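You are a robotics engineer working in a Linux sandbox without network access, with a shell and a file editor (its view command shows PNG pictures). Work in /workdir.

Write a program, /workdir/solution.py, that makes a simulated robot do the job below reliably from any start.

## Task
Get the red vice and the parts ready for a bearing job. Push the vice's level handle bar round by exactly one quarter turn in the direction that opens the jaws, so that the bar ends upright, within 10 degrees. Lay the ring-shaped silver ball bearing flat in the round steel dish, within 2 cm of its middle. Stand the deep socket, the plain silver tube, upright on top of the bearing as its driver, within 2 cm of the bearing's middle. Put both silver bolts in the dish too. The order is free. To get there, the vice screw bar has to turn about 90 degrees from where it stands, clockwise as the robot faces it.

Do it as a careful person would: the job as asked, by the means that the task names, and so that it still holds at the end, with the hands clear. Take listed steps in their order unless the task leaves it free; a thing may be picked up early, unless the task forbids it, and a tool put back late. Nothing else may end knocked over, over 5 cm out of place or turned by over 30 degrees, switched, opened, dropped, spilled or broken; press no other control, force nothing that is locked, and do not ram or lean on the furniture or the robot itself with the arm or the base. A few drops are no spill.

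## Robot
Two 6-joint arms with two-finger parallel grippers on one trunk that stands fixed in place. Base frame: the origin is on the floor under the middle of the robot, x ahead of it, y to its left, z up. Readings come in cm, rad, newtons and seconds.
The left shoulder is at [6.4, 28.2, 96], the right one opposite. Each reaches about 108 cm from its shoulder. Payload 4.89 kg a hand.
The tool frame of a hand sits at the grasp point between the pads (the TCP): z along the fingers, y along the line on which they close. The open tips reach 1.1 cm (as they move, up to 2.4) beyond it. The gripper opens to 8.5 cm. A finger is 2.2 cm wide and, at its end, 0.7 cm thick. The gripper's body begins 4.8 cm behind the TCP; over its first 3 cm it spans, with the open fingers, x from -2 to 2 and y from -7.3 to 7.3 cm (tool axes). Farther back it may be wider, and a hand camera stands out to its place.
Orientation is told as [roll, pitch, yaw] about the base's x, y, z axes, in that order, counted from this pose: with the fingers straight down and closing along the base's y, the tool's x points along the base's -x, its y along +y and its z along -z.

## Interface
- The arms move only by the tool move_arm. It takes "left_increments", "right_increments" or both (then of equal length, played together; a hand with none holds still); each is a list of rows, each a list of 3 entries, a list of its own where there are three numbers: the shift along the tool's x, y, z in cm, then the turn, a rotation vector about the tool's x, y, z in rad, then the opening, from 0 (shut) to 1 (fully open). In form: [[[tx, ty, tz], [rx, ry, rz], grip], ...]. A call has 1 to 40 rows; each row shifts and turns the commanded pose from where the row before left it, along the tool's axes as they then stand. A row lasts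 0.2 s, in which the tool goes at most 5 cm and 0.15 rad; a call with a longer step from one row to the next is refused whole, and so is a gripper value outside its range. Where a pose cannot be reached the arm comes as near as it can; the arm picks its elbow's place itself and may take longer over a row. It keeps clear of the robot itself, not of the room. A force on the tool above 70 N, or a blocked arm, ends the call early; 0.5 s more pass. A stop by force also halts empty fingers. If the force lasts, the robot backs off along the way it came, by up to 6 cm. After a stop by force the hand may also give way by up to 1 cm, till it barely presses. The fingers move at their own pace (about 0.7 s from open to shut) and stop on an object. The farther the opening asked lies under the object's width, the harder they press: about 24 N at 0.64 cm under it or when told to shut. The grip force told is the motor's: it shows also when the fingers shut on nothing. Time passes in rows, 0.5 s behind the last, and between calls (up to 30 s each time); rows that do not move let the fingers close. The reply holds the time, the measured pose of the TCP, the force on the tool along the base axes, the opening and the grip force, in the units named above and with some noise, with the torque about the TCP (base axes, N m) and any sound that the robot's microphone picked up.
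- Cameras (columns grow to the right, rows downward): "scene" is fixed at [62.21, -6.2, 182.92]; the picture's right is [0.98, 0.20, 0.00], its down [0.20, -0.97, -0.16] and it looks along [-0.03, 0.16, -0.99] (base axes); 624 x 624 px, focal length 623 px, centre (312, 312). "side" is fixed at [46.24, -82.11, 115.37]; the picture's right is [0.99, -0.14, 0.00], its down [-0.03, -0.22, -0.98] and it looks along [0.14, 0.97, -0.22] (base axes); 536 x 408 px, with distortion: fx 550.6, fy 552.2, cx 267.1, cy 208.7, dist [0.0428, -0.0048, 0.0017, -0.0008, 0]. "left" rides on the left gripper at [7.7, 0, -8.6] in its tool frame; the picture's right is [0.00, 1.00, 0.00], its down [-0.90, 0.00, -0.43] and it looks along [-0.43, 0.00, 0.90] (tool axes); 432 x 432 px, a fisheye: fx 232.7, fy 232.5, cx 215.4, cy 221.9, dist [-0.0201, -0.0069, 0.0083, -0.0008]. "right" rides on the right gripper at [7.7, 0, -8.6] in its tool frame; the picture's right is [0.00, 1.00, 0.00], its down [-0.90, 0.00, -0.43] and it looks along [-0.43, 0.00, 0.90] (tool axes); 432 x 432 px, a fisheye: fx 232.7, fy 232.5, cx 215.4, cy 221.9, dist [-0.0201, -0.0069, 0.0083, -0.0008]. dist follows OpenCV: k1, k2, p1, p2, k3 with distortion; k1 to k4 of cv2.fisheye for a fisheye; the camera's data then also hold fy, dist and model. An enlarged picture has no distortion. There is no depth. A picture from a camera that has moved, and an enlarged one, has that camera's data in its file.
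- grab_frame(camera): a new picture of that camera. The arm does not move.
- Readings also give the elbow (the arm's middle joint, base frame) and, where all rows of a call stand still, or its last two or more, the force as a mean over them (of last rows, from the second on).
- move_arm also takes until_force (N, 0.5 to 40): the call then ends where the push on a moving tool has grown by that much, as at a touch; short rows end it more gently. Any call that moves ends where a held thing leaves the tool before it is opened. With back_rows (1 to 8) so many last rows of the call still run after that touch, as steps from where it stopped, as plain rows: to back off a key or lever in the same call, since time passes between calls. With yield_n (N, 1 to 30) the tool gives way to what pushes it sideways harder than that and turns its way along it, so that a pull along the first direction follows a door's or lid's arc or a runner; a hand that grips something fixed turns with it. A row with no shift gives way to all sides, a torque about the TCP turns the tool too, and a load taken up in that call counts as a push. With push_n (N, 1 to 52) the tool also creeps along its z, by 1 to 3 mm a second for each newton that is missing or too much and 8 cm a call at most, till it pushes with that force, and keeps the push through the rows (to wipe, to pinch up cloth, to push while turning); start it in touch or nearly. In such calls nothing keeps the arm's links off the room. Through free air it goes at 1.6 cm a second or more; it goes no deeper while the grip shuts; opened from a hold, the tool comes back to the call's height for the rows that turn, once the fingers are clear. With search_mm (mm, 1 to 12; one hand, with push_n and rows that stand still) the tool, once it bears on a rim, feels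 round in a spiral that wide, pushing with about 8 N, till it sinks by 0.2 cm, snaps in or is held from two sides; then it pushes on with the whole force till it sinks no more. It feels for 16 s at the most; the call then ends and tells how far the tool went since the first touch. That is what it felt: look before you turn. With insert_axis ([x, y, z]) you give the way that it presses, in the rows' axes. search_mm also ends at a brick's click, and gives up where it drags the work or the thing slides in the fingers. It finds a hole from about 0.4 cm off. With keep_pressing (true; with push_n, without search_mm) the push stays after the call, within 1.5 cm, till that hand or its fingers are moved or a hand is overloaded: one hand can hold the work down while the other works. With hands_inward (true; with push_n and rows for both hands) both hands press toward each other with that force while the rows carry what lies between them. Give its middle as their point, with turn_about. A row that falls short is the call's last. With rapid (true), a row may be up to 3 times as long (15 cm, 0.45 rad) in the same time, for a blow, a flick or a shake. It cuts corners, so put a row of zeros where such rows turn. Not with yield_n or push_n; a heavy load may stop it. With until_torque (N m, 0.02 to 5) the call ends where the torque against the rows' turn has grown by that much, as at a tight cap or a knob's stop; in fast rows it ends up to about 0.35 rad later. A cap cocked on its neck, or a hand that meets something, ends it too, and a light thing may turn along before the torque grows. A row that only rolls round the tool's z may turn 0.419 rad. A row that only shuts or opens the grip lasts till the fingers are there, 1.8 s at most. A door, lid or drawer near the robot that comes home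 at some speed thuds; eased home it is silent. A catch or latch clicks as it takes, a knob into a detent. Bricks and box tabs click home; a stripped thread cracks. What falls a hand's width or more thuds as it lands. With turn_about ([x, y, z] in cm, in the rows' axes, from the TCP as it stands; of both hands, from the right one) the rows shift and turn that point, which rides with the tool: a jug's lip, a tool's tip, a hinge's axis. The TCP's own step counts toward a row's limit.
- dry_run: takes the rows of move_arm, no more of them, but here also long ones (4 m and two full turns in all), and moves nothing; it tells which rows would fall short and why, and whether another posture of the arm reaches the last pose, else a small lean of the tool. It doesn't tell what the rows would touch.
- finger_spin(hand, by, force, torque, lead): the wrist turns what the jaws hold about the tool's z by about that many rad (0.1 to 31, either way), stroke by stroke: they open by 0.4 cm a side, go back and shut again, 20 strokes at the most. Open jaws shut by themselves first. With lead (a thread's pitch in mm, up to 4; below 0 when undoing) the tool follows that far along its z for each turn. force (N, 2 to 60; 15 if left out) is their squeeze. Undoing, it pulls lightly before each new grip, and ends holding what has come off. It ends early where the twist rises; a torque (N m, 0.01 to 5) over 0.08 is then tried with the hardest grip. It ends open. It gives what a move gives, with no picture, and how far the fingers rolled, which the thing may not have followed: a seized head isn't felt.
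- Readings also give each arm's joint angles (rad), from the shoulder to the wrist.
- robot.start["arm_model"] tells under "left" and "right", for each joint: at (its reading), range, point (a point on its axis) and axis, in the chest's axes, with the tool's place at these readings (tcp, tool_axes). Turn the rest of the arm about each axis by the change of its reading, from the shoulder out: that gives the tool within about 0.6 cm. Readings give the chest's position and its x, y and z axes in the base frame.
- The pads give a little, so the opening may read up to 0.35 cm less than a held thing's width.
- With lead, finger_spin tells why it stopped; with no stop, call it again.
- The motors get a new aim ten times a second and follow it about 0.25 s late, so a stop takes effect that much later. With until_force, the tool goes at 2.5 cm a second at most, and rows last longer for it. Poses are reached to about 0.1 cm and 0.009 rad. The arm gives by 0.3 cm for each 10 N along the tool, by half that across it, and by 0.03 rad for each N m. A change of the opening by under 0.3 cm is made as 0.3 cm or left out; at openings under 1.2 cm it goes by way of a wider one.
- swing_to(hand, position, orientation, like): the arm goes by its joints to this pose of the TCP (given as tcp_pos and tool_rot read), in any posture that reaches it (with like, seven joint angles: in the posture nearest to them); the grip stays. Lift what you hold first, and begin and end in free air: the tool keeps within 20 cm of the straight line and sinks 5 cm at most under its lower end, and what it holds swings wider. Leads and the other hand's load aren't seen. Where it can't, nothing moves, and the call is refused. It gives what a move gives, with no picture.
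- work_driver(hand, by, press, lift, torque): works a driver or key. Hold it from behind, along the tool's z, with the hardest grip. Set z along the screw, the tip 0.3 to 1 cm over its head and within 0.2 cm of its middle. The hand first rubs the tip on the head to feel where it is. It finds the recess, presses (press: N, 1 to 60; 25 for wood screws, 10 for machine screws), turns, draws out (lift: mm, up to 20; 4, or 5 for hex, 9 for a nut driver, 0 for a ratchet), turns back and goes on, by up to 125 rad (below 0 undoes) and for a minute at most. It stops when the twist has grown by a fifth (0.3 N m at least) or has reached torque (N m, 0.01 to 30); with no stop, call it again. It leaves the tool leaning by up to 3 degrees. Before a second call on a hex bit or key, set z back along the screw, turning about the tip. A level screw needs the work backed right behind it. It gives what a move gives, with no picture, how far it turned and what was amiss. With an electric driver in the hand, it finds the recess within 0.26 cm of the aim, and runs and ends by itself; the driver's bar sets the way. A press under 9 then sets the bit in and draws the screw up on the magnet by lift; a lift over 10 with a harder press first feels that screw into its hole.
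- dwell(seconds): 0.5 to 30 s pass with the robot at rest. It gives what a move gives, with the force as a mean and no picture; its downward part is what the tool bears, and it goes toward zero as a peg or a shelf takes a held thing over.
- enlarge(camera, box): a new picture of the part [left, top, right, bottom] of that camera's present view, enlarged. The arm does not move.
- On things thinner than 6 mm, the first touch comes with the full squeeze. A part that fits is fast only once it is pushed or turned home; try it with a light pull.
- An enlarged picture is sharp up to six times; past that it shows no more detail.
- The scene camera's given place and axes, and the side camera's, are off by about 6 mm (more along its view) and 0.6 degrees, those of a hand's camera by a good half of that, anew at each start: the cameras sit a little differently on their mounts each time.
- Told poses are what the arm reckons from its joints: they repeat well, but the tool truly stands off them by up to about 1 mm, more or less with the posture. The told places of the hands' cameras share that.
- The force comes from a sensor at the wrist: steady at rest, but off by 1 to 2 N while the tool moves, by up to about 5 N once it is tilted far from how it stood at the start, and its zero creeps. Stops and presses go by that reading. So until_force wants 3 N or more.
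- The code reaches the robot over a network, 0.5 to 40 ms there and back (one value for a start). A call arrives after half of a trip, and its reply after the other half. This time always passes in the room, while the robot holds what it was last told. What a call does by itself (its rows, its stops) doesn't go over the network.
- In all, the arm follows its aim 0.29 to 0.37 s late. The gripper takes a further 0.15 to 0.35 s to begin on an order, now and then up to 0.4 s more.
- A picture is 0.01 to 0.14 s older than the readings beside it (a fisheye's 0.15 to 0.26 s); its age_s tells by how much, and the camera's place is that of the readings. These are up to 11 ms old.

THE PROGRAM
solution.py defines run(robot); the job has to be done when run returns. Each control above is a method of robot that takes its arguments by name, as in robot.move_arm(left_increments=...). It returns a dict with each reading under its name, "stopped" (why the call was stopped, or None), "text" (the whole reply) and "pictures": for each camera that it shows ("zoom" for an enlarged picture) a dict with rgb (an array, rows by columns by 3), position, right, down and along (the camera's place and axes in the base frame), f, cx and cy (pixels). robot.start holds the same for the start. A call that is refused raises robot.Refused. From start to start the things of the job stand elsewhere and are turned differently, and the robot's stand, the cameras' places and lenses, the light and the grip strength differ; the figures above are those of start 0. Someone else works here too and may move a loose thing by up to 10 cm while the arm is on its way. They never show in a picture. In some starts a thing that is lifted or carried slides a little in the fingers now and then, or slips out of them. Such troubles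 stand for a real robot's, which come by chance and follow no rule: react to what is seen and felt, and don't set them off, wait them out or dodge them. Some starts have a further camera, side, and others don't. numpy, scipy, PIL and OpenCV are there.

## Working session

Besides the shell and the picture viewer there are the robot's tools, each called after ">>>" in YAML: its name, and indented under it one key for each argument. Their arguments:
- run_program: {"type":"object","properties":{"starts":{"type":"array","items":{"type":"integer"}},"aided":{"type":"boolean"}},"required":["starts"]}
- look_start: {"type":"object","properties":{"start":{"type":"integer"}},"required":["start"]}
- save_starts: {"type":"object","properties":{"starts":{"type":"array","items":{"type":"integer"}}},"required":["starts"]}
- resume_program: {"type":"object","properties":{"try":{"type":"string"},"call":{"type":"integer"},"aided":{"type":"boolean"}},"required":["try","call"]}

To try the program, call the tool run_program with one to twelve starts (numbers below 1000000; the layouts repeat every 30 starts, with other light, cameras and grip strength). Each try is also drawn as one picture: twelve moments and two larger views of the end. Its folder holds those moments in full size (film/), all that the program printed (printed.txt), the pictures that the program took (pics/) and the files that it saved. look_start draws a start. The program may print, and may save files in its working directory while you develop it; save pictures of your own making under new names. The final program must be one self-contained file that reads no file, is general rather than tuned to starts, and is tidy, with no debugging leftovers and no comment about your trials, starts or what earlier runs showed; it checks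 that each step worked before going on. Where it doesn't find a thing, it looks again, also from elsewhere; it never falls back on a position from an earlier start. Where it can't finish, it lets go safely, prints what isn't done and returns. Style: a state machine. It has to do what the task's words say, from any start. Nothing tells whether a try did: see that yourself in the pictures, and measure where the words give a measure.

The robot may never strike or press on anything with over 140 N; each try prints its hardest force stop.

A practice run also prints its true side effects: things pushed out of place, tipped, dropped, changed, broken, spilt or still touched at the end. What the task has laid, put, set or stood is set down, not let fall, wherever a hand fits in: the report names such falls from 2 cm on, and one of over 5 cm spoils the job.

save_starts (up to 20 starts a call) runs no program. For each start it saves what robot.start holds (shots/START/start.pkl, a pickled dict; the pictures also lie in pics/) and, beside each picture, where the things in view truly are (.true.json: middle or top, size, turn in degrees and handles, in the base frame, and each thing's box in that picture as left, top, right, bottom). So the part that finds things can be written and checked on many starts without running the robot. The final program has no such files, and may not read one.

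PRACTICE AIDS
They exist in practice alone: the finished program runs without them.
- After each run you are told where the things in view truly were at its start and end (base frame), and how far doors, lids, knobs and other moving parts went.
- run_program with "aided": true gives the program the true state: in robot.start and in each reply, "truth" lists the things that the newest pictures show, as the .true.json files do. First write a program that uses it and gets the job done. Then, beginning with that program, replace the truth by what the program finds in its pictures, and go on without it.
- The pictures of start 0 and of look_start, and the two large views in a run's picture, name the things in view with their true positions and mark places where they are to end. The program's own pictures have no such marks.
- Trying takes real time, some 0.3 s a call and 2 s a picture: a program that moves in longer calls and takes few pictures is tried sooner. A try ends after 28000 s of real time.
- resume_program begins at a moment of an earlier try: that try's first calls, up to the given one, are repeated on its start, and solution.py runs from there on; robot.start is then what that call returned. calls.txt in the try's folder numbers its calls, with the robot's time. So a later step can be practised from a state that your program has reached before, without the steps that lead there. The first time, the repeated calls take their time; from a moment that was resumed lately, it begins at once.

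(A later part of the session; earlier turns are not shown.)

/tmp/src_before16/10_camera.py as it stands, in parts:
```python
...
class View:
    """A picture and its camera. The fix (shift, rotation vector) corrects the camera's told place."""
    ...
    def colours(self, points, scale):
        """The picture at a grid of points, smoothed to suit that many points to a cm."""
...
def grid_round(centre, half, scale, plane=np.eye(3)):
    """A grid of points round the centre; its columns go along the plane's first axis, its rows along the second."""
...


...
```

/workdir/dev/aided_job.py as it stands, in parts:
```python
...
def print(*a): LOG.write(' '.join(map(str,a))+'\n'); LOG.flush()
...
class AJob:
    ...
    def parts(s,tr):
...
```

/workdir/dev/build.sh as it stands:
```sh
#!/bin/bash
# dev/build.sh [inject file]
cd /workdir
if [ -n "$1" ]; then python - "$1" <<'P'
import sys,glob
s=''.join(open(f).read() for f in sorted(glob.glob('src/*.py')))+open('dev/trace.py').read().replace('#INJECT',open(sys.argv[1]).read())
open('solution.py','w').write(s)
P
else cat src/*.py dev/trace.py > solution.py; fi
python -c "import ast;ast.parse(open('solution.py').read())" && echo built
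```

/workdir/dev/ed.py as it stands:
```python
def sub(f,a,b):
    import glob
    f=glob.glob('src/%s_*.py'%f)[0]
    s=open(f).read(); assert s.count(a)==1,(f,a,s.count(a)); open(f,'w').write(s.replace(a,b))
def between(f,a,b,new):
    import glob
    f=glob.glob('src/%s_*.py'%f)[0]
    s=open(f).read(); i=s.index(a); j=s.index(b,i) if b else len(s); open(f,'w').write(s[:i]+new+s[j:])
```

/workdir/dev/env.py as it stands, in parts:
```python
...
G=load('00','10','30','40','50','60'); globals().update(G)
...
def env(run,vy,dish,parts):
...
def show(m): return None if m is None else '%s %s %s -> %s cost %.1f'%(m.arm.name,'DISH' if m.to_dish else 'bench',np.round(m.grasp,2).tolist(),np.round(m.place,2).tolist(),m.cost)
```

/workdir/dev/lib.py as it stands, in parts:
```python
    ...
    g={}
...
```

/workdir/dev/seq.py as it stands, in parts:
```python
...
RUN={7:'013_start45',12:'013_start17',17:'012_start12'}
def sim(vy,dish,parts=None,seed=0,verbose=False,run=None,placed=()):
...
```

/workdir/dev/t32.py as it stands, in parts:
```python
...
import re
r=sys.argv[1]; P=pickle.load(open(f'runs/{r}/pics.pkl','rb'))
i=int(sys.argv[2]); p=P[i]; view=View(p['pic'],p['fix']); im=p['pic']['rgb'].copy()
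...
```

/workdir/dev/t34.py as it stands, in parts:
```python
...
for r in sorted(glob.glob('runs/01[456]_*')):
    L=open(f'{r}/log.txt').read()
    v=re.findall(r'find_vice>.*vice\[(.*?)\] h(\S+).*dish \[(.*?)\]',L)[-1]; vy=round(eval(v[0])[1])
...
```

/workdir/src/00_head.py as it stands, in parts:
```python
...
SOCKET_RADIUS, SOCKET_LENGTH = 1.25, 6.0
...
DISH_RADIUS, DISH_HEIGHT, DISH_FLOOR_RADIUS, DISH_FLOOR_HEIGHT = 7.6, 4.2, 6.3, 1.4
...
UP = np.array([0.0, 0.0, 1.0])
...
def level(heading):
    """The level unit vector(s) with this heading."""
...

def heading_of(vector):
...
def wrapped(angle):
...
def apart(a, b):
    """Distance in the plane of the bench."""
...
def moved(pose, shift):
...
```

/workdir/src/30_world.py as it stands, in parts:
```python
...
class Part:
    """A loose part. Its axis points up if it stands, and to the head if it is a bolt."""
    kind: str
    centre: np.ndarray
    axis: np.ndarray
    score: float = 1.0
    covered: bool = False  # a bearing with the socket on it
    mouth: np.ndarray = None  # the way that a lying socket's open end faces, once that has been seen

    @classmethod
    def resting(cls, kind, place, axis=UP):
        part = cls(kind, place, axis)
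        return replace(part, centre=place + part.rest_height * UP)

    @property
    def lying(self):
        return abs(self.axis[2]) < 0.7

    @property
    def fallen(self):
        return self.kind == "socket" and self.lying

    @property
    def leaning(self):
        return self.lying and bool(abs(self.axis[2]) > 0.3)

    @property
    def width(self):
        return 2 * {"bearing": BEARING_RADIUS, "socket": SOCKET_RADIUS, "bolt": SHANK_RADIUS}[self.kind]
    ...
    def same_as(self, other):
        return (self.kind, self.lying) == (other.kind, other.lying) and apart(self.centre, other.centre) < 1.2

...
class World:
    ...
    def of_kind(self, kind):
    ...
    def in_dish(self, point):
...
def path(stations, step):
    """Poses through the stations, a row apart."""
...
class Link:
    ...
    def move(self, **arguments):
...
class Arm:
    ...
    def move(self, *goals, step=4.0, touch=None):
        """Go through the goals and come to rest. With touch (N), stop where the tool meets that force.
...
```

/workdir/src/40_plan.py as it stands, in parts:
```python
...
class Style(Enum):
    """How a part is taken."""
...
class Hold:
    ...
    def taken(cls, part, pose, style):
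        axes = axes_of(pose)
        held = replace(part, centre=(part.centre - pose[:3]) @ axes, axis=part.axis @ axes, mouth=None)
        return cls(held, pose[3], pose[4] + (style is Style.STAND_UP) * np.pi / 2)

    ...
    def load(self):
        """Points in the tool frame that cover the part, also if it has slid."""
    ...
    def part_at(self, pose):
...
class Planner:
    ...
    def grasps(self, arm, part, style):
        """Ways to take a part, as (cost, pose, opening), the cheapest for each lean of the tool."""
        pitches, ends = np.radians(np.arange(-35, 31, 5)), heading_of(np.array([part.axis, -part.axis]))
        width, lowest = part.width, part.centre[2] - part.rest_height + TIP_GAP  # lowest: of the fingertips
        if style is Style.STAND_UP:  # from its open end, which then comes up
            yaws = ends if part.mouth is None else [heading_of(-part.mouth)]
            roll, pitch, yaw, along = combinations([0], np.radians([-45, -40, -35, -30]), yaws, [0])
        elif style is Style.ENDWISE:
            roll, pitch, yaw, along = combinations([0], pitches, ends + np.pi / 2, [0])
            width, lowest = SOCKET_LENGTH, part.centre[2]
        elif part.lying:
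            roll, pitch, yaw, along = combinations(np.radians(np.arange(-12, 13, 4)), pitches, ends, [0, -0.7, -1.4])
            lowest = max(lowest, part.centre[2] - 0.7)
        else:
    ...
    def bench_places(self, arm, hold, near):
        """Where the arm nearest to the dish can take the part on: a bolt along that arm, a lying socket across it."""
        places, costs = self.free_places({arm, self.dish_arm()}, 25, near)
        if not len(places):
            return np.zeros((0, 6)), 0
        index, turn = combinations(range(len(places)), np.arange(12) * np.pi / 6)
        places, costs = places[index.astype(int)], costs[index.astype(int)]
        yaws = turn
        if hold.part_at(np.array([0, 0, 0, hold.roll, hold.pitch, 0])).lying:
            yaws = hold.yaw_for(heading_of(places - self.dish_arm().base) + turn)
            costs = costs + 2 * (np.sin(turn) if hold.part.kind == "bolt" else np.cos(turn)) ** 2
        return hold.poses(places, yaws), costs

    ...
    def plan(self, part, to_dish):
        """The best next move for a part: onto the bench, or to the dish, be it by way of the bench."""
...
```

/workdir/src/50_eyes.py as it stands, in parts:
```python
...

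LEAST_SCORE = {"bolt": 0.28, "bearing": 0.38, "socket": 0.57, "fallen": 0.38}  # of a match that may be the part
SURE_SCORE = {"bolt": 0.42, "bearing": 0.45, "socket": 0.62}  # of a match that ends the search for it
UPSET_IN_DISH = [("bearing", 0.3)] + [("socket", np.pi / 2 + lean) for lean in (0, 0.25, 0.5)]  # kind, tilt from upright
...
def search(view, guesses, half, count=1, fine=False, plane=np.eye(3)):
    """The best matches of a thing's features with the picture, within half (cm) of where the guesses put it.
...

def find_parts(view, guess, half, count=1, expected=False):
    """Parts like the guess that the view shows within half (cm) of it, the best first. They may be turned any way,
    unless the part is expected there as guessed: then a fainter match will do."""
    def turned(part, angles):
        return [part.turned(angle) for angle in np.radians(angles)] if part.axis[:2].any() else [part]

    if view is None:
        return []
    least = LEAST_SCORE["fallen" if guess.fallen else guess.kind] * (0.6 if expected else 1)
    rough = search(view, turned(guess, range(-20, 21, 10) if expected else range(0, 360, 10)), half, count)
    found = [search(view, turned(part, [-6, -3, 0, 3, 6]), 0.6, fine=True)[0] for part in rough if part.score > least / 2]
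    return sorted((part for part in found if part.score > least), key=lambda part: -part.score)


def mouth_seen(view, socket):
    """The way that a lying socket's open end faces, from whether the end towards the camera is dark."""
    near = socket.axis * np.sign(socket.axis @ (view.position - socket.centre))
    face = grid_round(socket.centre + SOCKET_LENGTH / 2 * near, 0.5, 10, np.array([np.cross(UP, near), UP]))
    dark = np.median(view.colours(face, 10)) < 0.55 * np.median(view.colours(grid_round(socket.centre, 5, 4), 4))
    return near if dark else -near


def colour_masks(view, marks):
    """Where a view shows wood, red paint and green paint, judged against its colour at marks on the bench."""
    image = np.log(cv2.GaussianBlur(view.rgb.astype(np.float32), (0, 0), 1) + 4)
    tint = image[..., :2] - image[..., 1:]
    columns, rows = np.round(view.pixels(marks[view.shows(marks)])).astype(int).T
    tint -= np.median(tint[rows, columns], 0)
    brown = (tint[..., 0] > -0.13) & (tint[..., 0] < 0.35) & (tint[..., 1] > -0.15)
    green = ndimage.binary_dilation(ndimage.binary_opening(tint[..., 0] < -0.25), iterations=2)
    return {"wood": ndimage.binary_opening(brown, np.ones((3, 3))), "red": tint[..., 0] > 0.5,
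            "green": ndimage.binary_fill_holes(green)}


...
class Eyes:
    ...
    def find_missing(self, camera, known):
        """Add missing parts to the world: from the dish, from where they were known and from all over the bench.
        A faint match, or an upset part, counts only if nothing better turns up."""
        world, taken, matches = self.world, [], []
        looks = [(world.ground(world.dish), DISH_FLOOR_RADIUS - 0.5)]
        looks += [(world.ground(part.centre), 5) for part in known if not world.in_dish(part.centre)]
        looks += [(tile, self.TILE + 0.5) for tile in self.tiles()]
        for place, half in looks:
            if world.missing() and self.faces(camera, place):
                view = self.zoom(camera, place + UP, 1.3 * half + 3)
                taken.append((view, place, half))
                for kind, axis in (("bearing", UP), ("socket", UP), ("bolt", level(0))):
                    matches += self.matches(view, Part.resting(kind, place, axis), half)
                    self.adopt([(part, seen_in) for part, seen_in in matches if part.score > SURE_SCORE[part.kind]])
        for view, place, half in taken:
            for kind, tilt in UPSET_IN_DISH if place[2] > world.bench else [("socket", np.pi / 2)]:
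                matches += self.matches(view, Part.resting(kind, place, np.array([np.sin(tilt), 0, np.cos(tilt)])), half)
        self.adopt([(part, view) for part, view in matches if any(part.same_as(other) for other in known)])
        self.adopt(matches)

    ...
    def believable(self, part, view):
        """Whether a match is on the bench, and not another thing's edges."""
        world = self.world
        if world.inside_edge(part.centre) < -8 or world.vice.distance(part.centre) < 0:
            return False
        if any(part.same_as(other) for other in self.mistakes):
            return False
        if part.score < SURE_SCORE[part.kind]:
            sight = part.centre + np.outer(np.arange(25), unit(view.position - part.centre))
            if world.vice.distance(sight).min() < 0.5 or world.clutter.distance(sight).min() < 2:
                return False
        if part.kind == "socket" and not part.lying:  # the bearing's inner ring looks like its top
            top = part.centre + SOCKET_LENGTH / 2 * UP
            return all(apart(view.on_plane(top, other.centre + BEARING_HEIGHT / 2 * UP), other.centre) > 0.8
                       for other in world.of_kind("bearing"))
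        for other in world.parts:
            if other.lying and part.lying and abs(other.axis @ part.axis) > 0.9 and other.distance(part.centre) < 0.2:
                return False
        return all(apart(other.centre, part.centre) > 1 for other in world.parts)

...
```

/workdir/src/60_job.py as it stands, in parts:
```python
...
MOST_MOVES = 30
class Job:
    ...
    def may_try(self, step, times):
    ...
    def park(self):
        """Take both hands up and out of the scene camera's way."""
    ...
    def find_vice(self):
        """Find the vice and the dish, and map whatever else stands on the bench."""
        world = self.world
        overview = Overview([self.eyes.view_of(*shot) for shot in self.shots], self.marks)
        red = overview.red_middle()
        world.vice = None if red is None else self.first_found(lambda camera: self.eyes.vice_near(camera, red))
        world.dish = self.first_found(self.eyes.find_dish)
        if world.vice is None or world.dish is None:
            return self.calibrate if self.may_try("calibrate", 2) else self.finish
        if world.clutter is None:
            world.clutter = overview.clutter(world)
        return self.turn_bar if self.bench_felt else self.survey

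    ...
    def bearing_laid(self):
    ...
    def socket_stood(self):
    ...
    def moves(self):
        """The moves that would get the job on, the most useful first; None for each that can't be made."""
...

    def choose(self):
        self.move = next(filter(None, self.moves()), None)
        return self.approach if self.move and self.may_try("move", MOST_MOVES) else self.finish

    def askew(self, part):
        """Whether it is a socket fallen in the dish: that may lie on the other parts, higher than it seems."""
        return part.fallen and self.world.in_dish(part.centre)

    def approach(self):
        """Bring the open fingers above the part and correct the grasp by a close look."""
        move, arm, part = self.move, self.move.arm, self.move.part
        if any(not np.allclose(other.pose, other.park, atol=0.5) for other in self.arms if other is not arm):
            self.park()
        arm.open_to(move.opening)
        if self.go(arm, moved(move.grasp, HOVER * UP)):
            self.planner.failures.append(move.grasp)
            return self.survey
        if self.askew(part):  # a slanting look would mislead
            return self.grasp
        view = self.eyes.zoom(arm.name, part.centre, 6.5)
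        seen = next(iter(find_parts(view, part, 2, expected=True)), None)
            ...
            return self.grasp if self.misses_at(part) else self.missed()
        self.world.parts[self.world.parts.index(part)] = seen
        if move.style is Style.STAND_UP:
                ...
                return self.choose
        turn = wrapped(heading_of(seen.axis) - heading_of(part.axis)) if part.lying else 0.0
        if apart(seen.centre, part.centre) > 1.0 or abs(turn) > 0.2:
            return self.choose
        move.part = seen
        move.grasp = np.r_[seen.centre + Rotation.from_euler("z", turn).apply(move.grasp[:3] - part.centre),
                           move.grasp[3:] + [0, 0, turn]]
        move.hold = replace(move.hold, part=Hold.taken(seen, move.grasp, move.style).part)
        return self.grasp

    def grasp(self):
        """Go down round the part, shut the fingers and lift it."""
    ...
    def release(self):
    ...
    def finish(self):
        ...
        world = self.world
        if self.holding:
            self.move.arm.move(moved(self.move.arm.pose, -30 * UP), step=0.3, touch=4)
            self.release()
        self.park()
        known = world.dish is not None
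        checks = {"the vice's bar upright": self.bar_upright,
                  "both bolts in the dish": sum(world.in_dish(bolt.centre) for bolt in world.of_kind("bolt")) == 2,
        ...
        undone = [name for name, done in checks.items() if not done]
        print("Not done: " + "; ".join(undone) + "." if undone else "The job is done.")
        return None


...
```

```bash
cd /workdir; cat > dev/t35.py <<'E'
import sys; sys.path.insert(0,'dev')
from env import *
import re
G['LEAST_SCORE'].update(bearing=.1,socket=.1,fallen=.25)
for r in sorted(glob.glob('runs/'+sys.argv[1])):
    if not os.path.exists(f'{r}/pics.pkl'): continue
    L=open(f'{r}/log.txt').read()
    if 'done.' not in open(f'{r}/printed.txt').read(): continue
    P=pickle.load(open(f'{r}/pics.pkl','rb'))
    last=[l for l in L.split('\n') if l.startswith('survey>')][-1]
    d=np.r_[eval(re.search(r'dish(\[.*?\])',last).group(1)),81.38]; b=np.array(eval(re.search(r'bearing(\[.*?\])',last).group(1)))
    i=int(re.findall(r'pic(\d+) fine dish',L)[-1])+1; p=P[i]; view=View(p['pic'],p['fix'])
    f=lambda g,n=2:' '.join('%.2f@%.1f'%(m.score,apart(m.centre,b)) for m in find_parts(view,g,5.8,4)[:n])
    fl=max([m.score for l in (0,.25,.5) for m in find_parts(view,Part.resting('socket',d,np.array([np.cos(l),0,-np.sin(l)])),5.8,4)]+[0])
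    print(r[5:],'bearing',f(Part.resting('bearing',d)),'| covered',f(replace(Part.resting('bearing',d),covered=True)),'| tilted',f(Part.resting('bearing',d,np.array([.3,0,.955])),1),'| socket',f(Part.resting('socket',d)),'| fallen %.2f'%fl,flush=True)
E
(timeout 570 python dev/t35.py '01[346]_*' > /tmp/a.txt 2>&1 &  timeout 570 python dev/t35.py '01[29]_*' > /tmp/b.txt 2>&1; wait); cat /tmp/a.txt /tmp/b.txt
```

```text
013_start10 bearing 0.40@0.4 0.26@3.2 | covered 0.59@0.0 0.30@3.8 | tilted 0.40@0.4 | socket 0.80@0.6 0.39@2.5 | fallen 0.51
013_start15 bearing 0.42@0.4 0.19@3.5 | covered 0.53@0.0 0.26@3.2 | tilted 0.44@0.7 | socket 0.78@0.5 0.45@1.8 | fallen 0.46
013_start17 bearing 0.36@3.6 0.35@0.0 | covered 0.51@0.0 0.29@3.6 | tilted 0.47@3.5 | socket 0.85@0.8 0.37@3.2 | fallen 0.48
013_start40 bearing 0.37@0.1 0.22@3.5 | covered 0.56@0.0 0.30@3.8 | tilted 0.37@0.5 | socket 0.83@0.5 0.35@2.6 | fallen 0.44
013_start70 bearing 0.35@0.9 0.17@5.6 | covered 0.60@0.0 0.23@5.5 | tilted 0.36@0.9 | socket 0.73@0.4 0.35@1.5 | fallen 0.31
014_start35 bearing 0.32@0.1 0.26@3.1 | covered 0.53@0.0 0.29@3.8 | tilted 0.33@2.6 | socket 0.73@0.4 0.33@2.6 | fallen 0.49
014_start36 bearing 0.50@0.1 0.17@5.8 | covered 0.75@0.2 0.22@4.5 | tilted 0.52@0.3 | socket 0.76@0.3 0.25@5.8 | fallen 0.28
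014_start45 bearing 0.37@0.2 0.25@4.9 | covered 0.61@0.1 0.25@5.3 | tilted 0.38@0.4 | socket 0.77@0.2 0.32@2.1 | fallen 0.39
014_start47 bearing 0.39@0.4 0.20@3.6 | covered 0.45@0.0 0.26@3.0 | tilted 0.37@0.7 | socket 0.70@0.4 0.42@2.0 | fallen 0.40
014_start61 bearing 0.37@3.5 0.33@0.4 | covered 0.49@0.1 0.30@3.5 | tilted 0.46@3.3 | socket 0.72@0.6 0.34@3.4 | fallen 0.49
014_start75 bearing 0.38@0.0 0.26@4.2 | covered 0.53@0.0 0.28@3.9 | tilted 0.40@0.4 | socket 0.70@0.8 0.40@3.2 | fallen 0.43
016_start60 bearing 0.43@0.3 0.27@2.8 | covered 0.52@0.0 0.26@3.1 | tilted 0.44@0.6 | socket 0.78@0.5 0.45@1.8 | fallen 0.38
016_start65 bearing 0.40@0.4 0.21@5.4 | covered 0.63@0.0 0.26@4.2 | tilted 0.43@0.6 | socket 0.73@0.5 0.44@1.5 | fallen 0.40
016_start68 bearing 0.34@0.6 0.33@0.7 | covered 0.54@0.0 0.22@4.3 | tilted 0.37@0.6 | socket 0.81@0.1 0.39@2.0 | fallen 0.40
016_start69 bearing 0.33@0.7 0.18@3.6 | covered 0.58@0.0 0.26@3.6 | tilted 0.36@0.9 | socket 0.77@0.2 0.31@1.7 | fallen 0.31
016_start72 bearing 0.33@0.5 0.31@0.9 | covered 0.52@0.0 0.22@5.3 | tilted 0.36@0.8 | socket 0.77@0.4 0.39@1.8 | fallen 0.42
016_start73 bearing 0.37@0.3 0.18@6.2 | covered 0.59@0.3 0.20@5.4 | tilted 0.38@0.5 | socket 0.74@0.2 0.36@1.8 | fallen 0.42
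012_start12 bearing 0.31@0.8 0.18@5.3 | covered 0.58@0.0 0.25@5.6 | tilted 0.35@0.9 | socket 0.82@0.2 0.36@1.9 | fallen 0.37
012_start13 bearing 0.61@0.1 0.20@3.2 | covered 0.76@0.1 0.24@4.4 | tilted 0.61@0.2 | socket 0.73@0.1 0.25@3.0 | fallen 0.33
012_start14 bearing 0.38@3.4 0.34@0.5 | covered 0.51@0.0 0.39@3.6 | tilted 0.40@3.1 | socket 0.79@0.4 0.37@2.9 | fallen 0.57
012_start16 bearing 0.49@0.5 0.17@5.4 | covered 0.72@0.0 0.19@4.3 | tilted 0.50@0.4 | socket 0.69@0.2 0.23@4.4 | fallen 0.28
012_start31 bearing 0.39@0.3 0.25@2.9 | covered 0.48@0.0 0.25@5.3 | tilted 0.39@0.6 | socket 0.82@0.6 0.40@2.2 | fallen 0.38
019_start63 bearing 0.37@0.0 0.20@5.4 | covered 0.49@0.0 0.25@5.2 | tilted 0.38@0.6 | socket 0.80@0.6 0.36@2.2 | fallen 0.39
019_start64 bearing 0.31@0.9 0.18@5.4 | covered 0.54@0.3 0.22@4.2 | tilted 0.33@0.9 | socket 0.82@0.2 0.34@1.8 | fallen 0.36
019_start66 bearing 0.33@0.6 0.32@0.7 | covered 0.55@0.0 0.21@3.9 | tilted 0.36@1.1 | socket 0.83@0.0 0.37@2.1 | fallen 0.36
019_start70 bearing 0.36@0.6 0.15@3.6 | covered 0.61@0.1 0.25@4.2 | tilted 0.39@0.8 | socket 0.73@0.3 0.28@1.7 | fallen 0.30
019_start71 bearing 0.34@0.4 0.20@3.7 | covered 0.46@0.0 0.24@5.3 | tilted 0.38@0.7 | socket 0.79@0.4 0.43@1.7 | fallen 0.42
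019_start74 bearing 0.34@0.8 0.18@5.4 | covered 0.57@0.0 0.24@5.0 | tilted 0.37@0.8 | socket 0.73@0.3 0.33@1.7 | fallen 0.31
019_start76 bearing 0.47@0.0 0.21@5.5 | covered 0.70@0.4 0.25@5.8 | tilted 0.49@0.1 | socket 0.81@0.4 0.26@6.2 | fallen 0.32
019_start77 bearing 0.40@0.0 0.25@3.2 | covered 0.55@0.0 0.29@3.5 | tilted 0.41@0.7 | socket 0.83@0.5 0.40@2.4 | fallen 0.43
019_start79 bearing 0.32@0.4 0.28@2.6 | covered 0.40@0.0 0.29@3.1 | tilted 0.33@2.3 | socket 0.68@0.2 0.34@2.5 | fallen 0.36
```

```bash
cd /workdir; python - <<'E'
import sys; sys.path.insert(0,'dev')
from ed import *
sub('50','''LEAST_SCORE = {"bolt": 0.28, "bearing": 0.38, "socket": 0.57, "fallen": 0.38}''','''LEAST_SCORE = {"bolt": 0.28, "bearing": 0.33, "socket": 0.45, "fallen": 0.38}''')
sub('50','''SURE_SCORE = {"bolt": 0.42, "bearing": 0.45, "socket": 0.62}''','''SURE_SCORE = {"bolt": 0.42, "bearing": 0.45, "socket": 0.62, "fallen": 1.0}''')
sub('50','''LEAST_SCORE["fallen" if guess.fallen else guess.kind]''','''LEAST_SCORE[guess.looks]''')
sub('50','''if part.score > SURE_SCORE[part.kind]])''','''if is_sure(part)])''')
sub('50','''        if part.score < SURE_SCORE[part.kind]:
''','''        lower_end = part.centre + SOCKET_LENGTH / 2 * part.axis
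        if part.fallen and world.in_dish(part.centre) and apart(lower_end, world.dish) > DISH_FLOOR_RADIUS - 0.3:
            return False
        if not is_sure(part):
''')
sub('50','''def find_parts(''','''def is_sure(part):
    return part.score > SURE_SCORE[part.looks]


def find_parts(''')
sub('30','''    @property
    def width(self):
        return 2 * {''','''    @property
    def looks(self):
        return "fallen" if self.fallen else self.kind

    @property
    def width(self):
        return 2 * {''')
sub('30','(self.kind, self.lying) == (other.kind, other.lying)','self.looks == other.looks')
sub('30','''    mouth: np.ndarray = None  # the way that a lying socket's open end faces, once that has been seen
''','''    mouth_seen: bool = False  # a fallen socket whose axis is known to point to its open end
''')
sub('30','Its axis points up if it stands, and to the head if it is a bolt.','Its axis points up if it stands, to the head if it is a bolt, and to the lower end if it leans.')
between('50','def mouth_seen(','def colour_masks','''def with_mouth(view, socket):
    """The fallen socket with its axis to its open end, from whether the end towards the camera is dark."""
    near = socket.axis * np.sign(socket.axis @ (view.position - socket.centre))
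    face = grid_round(socket.centre + SOCKET_LENGTH / 2 * near, 0.5, 10, np.array([np.cross(UP, near), UP]))
    dark = np.median(view.colours(face, 10)) < 0.55 * np.median(view.colours(grid_round(socket.centre, 5, 4), 4))
    return replace(socket, axis=near if dark else -near, mouth_seen=True)


''')
sub('40',', axis=part.axis @ axes, mouth=None)',', axis=part.axis @ axes)')
sub('40','yaws = ends if part.mouth is None else [heading_of(-part.mouth)]','yaws = ends[1:] if part.mouth_seen else ends')
sub('40','''        """Where the arm nearest to the dish can take the part on: a bolt along that arm, a lying socket across it."""''',
'''        """Where the arm nearest to the dish can take the part on: a bolt along that arm, a fallen socket across it
        or, if its open end is known, with that towards it."""''')
sub('40','''            costs = costs + 2 * (np.sin(turn) if hold.part.kind == "bolt" else np.cos(turn)) ** 2
''','''            amiss = np.sin(turn) if hold.part.kind == "bolt" else np.cos(turn / 2 if hold.part.mouth_seen else turn)
            costs = costs + 2 * amiss ** 2
''')
between('60','''        self.world.parts[self.world.parts.index(part)] = seen''','''        move.part = seen''','''        turn = wrapped(heading_of(seen.axis) - heading_of(part.axis)) if part.lying else 0.0
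        wrong_end = False
        if move.style is Style.STAND_UP and not part.mouth_seen:
            seen = with_mouth(view, seen)
            wrong_end = seen.axis @ level(move.grasp[5]) > 0
        self.world.parts[self.world.parts.index(part)] = seen
        if apart(seen.centre, part.centre) > 1.0 or abs(turn) > 0.2 or (wrong_end and self.may_try("mouth", 8)):
            return self.choose
''')
between('60','    def choose(self):','    def askew','''    def undone(self):
        """What the latest look at the bench doesn't show done."""
        world = self.world
        checks = {"the vice's bar upright": self.bar_upright,
                  "both bolts in the dish": sum(world.in_dish(bolt.centre) for bolt in world.of_kind("bolt")) == 2,
                  "the bearing in the middle of the dish": self.bearing_laid(),
                  "the socket upright on the bearing": self.socket_stood()}
        return [name for name, done in checks.items() if not done]

    def choose(self):
        """Pick the next move. If there is none though work remains, doubt the faint matches and look again."""
        world = self.world
        self.move = next(filter(None, self.moves()), None)
        if self.move:
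            return self.approach if self.may_try("move", MOST_MOVES) else self.finish
        if self.undone() and self.may_try("doubt", 2):
            self.eyes.mistakes += [part for part in world.parts if not (is_sure(part) or world.in_dish(part.centre))]
            return self.survey
        return self.finish

''')
between('60','''        world = self.world
        if self.holding:''','''        print("Not done''','''        if self.holding:
            self.move.arm.move(moved(self.move.arm.pose, -30 * UP), step=0.3, touch=4)
            self.release()
        self.park()
        undone = self.undone()
''')
E
tail -22 src/60_job.py; timeout 500 python dev/t31.py '019_*' p
```

```text
        arm.move(moved(arm.pose, HOVER * UP), step=1)

    def recover(self):
        """The part has slipped out: get clear of it, and look for it under the hand first."""
        arm = self.move.arm
        self.world.parts.append(self.move.hold.part_at(arm.pose))
        arm.move(moved(arm.pose, HOVER * UP), step=1.5)
        return self.survey

    def finish(self):
        """Put down whatever is still held, clear the hands and tell what isn't done."""
        if self.holding:
            self.move.arm.move(moved(self.move.arm.pose, -30 * UP), step=0.3, touch=4)
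            self.release()
        self.park()
        undone = self.undone()
        print("Not done: " + "; ".join(undone) + "." if undone else "The job is done.")
        return None


def run(robot):
    Job(robot).run()
runs/019_start63 2.5s
    bearing [89.6 21.3 82. ] h0 z1.00 s0.72
    bolt [84.4 21.  82.2] h-84 z0.00 s0.47
    socket [86.7 19.6 83.3] h-62 z-0.25 s0.60
    bolt [92.7 22.  82.2] h-77 z0.00 s0.42
    true [('g race', [89.6, 21.2, 82.0], 54.0, 0), ('socket', [86.8, 19.6, 82.9], 26.0, 84), ('bolt', [92.9, 21.8, 82.3], 100.0, 0), ('bolt', [84.6, 20.8, 82.3], 94.0, 0)]
    -> ('socket', 'ENDWISE') left bench [86.87, 19.7, 85.33, 0.0, 0.09, 0.47] -> [84.12, 5.83, 83.93, 0.0, 0.09, -0.43] cost 1.5 0s
runs/019_start64 2.3s
    bearing [86.1  5.1 82. ] h0 z1.00 s0.72
    socket [86.6  0.3 83.9] h97 z-0.48 s0.59
    bolt [83.3  7.4 82.2] h-117 z0.00 s0.40
    bolt [89.5  4.2 82.2] h77 z0.00 s0.39
    true [('g race', [86.1, 5.1, 82.0], -49.0, 0), ('socket', [86.5, 0.4, 84.1], 40.0, 56), ('bolt', [83.4, 7.3, 82.3], 60.0, 0), ('bolt', [89.5, 4.3, 82.3], -107.0, 0)]
    -> ('socket', 'ACROSS') left bench [86.55, 0.62, 85.75, 0.0, -0.17, -1.45] -> [72.31, -11.35, 84.35, 0.0, -0.17, -2.25] cost 2.3 0s
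runs/019_start66 2.1s
    bearing [86.6 31.4 82. ] h0 z1.00 s0.82
    bolt [88.3 28.6 82.2] h29 z0.00 s0.50
    bolt [83.5 34.4 82.2] h-127 z0.00 s0.38
    true [('g race', [86.5, 31.3, 82.0], 32.0, 0), ('socket', [85.6, 20.3, 81.2], -2.0, 90), ('bolt', [88.1, 28.5, 82.3], -150.0, 0), ('bolt', [83.5, 34.1, 82.3], 50.0, 0)]
    -> ('bearing', 'ACROSS') left DISH [86.71, 31.25, 83.91, 0.0, 0.09, -1.05] -> [86.59, 31.38, 83.91, 0.0, 0.09, -0.79] cost 1.2 0s
runs/019_start70 2.2s
    bearing [87. 16. 82.] h0 z1.00 s0.53
    bolt [84.2 17.4 82.2] h-103 z0.00 s0.49
    bolt [90.4 16.6 82.2] h-72 z0.00 s0.42
    socket [84.9 13.3 83.9] h-106 z-0.48 s0.40
    true [('g race', [86.8, 15.8, 82.0], -8.0, 0), ('socket', [84.7, 13.0, 83.4], -145.0, 74), ('bolt', [84.2, 17.2, 82.3], 74.0, 0), ('bolt', [90.4, 16.4, 82.3], 105.0, 0)]
    -> ('socket', 'ACROSS') left bench [84.88, 12.95, 85.97, -0.07, 0.17, -1.87] -> [76.23, -5.49, 84.57, -0.07, 0.17, -2.16] cost 2.0 0s
runs/019_start71 2.2s
    bearing [85.  16.  81.9] h0 z1.00 s0.78
    bolt [84.4 19.4 82.2] h-164 z0.00 s0.72
    bolt [86.8 12.7 82.2] h-153 z0.00 s0.68
    socket [88.5 16.6 83.3] h67 z-0.25 s0.47
    true [('g race', [85.1, 15.9, 82.0], -172.0, 0), ('socket', [88.6, 16.6, 83.0], 141.0, 99), ('bolt', [86.8, 12.5, 82.3], 26.0, 0), ('bolt', [84.5, 19.3, 82.3], 14.0, 0)]
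    -> ('socket', 'ACROSS') left bench [88.48, 16.78, 85.27, -0.07, 0.09, 1.17] -> [77.36, -3.85, 83.87, -0.07, 0.09, 1.0] cost 4.0 0s
runs/019_start74 2.0s
    bearing [86.4 14.2 81.9] h0 z1.00 s0.82
    bolt [89.1 12.3 82.2] h59 z0.00 s0.53
    bolt [82.6 15.  82.2] h-100 z0.00 s0.42
    true [('g race', [86.4, 14.1, 82.0], 88.0, 0), ('socket', [83.9, 5.5, 83.0], -101.0, 0), ('bolt', [89.2, 12.2, 82.3], -122.0, 0), ('bolt', [82.7, 14.8, 82.3], 76.0, 0)]
    -> ('bearing', 'ACROSS') left DISH [86.19, 14.2, 83.88, 0.0, -0.09, -0.26] -> [86.04, 14.2, 83.88, 0.0, -0.09, -0.26] cost 1.2 0s
runs/019_start76 2.1s
    bearing [95.7 25.1 82. ] h0 z1.00 s0.80
    bolt [94.1 20.9 82.2] h-13 z0.00 s0.70
    bolt [95.7 29.1 82.2] h6 z0.00 s0.69
    socket [92.4 25.6 82.6] h106 z0.00 s0.50
    true [('g race', [95.9, 25.2, 82.0], -111.0, 0), ('socket', [92.3, 25.6, 82.6], 17.0, 91), ('bolt', [94.4, 21.0, 82.3], 164.0, 0), ('bolt', [96.0, 29.3, 82.3], -173.0, 0)]
    -> ('socket', 'ACROSS') left bench [92.22, 24.61, 84.86, 0.21, 0.09, -1.27] -> [84.01, 11.17, 83.46, 0.21, 0.09, -1.94] cost 21.8 0s
runs/019_start77 2.2s
    bearing [89.7 29.8 82. ] h0 z1.00 s0.76
    bolt [88.5 32.7 82.2] h-163 z0.00 s0.51
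    bolt [90.3 27.2 82.2] h-7 z0.00 s0.46
    socket [87.9 24.6 83.9] h92 z-0.48 s0.45
    true [('g race', [89.8, 29.7, 82.0], -57.0, 0), ('socket', [87.9, 23.9, 84.4], 149.0, 45), ('bolt', [90.5, 27.0, 82.3], -7.0, 0), ('bolt', [88.5, 32.7, 82.3], 15.0, 0)]
    -> ('socket', 'ACROSS') left bench [88.21, 25.47, 86.18, -0.14, -0.35, -1.52] -> [84.82, 12.76, 84.78, -0.14, -0.35, -1.94] cost 3.8 0s
runs/019_start78 2.4s
    bolt [87.2 28.6 82.2] h16 z0.00 s0.67
    bolt [90.6 21.8 82.2] h13 z0.00 s0.56
    socket [86.6 22.4 83.9] h-133 z-0.48 s0.46
    bearing [88.  25.2 82.6] h-164 z0.96 s0.40
    true [('g race', [87.9, 25.2, 82.0], 75.0, 0), ('socket', [86.4, 22.3, 83.4], -167.0, 73), ('bolt', [87.1, 28.5, 82.3], -165.0, 0), ('bolt', [90.2, 21.6, 82.3], 13.0, 0)]
    -> ('socket', 'ACROSS') left bench [86.35, 22.38, 85.91, -0.07, -0.09, 0.82] -> [84.88, 8.1, 84.51, -0.07, -0.09, 1.17] cost 1.4 0s
runs/019_start79 2.2s
    bearing [87.2 18.8 81.9] h0 z1.00 s0.66
    bolt [86.6 14.6 82.2] h-16 z0.00 s0.71
    bolt [88.6 21.9 82.2] h167 z0.00 s0.67
    socket [86.7 20.6 83.9] h86 z-0.48 s0.39
    true [('g race', [87.4, 19.0, 82.0], 178.0, 0), ('socket', [77.8, 8.3, 81.2], -55.0, 90), ('bolt', [88.7, 22.0, 82.3], -14.0, 0), ('bolt', [86.9, 14.8, 82.3], 164.0, 0)]
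    -> ('socket', 'ACROSS') left bench [86.55, 20.43, 85.85, 0.07, 0.09, -1.64] -> [80.12, 1.49, 84.45, 0.07, 0.09, -2.07] cost 1.6 0s
```

```bash
cd /workdir; dev/build.sh; timeout 200 python dev/seq.py '[(12,96,13),(7,86,-2)]'; python - <<'E'
import sys; sys.path.insert(0,'dev')
from seq import *
print(sim(12,[95.6,25],[('bolt',95.7,29.2,6),('bolt',94.4,21.4,-30),('socket',85,12,67),('bearing',95.6,25)],verbose=True,placed=['bearing']))
w,arms,pl=env(RUN[12],12,[95.6,25],[('socket',85,12,67)])
p=w.parts[0]; p.mouth_seen=True; m=pl.plan(p,True); print(m.style,show(m)); q=m.hold.part_at(m.place); print(q); w.parts[0]=q; m=pl.plan(q,True); print(m.style,show(m))
E
```

```text
built
socket left bench [84.29, 10.33, 82.85, 0.0, -0.52, 1.17] -> [77.11, -3.48, 84.83, 0.0, 1.05, 1.05] cost 0.9 | 
socket left DISH [76.5, -4.97, 84.59, 0.0, 0.17, -0.52] -> [95.47, 24.87, 87.19, 0.0, 0.17, -2.36] cost 0.7 | Traceback (most recent call last):
  File "/workdir/dev/seq.py", line 21, in <module>
    for vy,x,dy in eval(sys.argv[1]): print(vy,x,dy,sim(vy,[x,vy+dy],seed=x+int(dy),verbose=len(sys.argv)>2),flush=True)
                                                    ~~~^^^^^^^^^^^^^^^^^^^^^^^^^^^^^^^^^^^^^^^^^^^^^^^^^^^^^
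  File "/workdir/dev/seq.py", line 10, in sim
    while j.choose()==j.approach and len(out)<14:
          ~~~~~~~~^^
  File "src/60_job.py", line 240, in choose
    if self.undone() and self.may_try("doubt", 2):
       ~~~~~~~~~~~^^
  File "src/60_job.py", line 228, in undone
    checks = {"the vice's bar upright": self.bar_upright,
                                        ^^^^^^^^^^^^^^^^
AttributeError: 'Job' object has no attribute 'bar_upright'
Traceback (most recent call last):
  File "<stdin>", line 3, in <module>
  File "/workdir/dev/seq.py", line 10, in sim
    while j.choose()==j.approach and len(out)<14:
          ~~~~~~~~^^
  File "src/60_job.py", line 240, in choose
    if self.undone() and self.may_try("doubt", 2):
       ~~~~~~~~~~~^^
  File "src/60_job.py", line 228, in undone
    checks = {"the vice's bar upright": self.bar_upright,
                                        ^^^^^^^^^^^^^^^^
AttributeError: 'Job' object has no attribute 'bar_upright'
```

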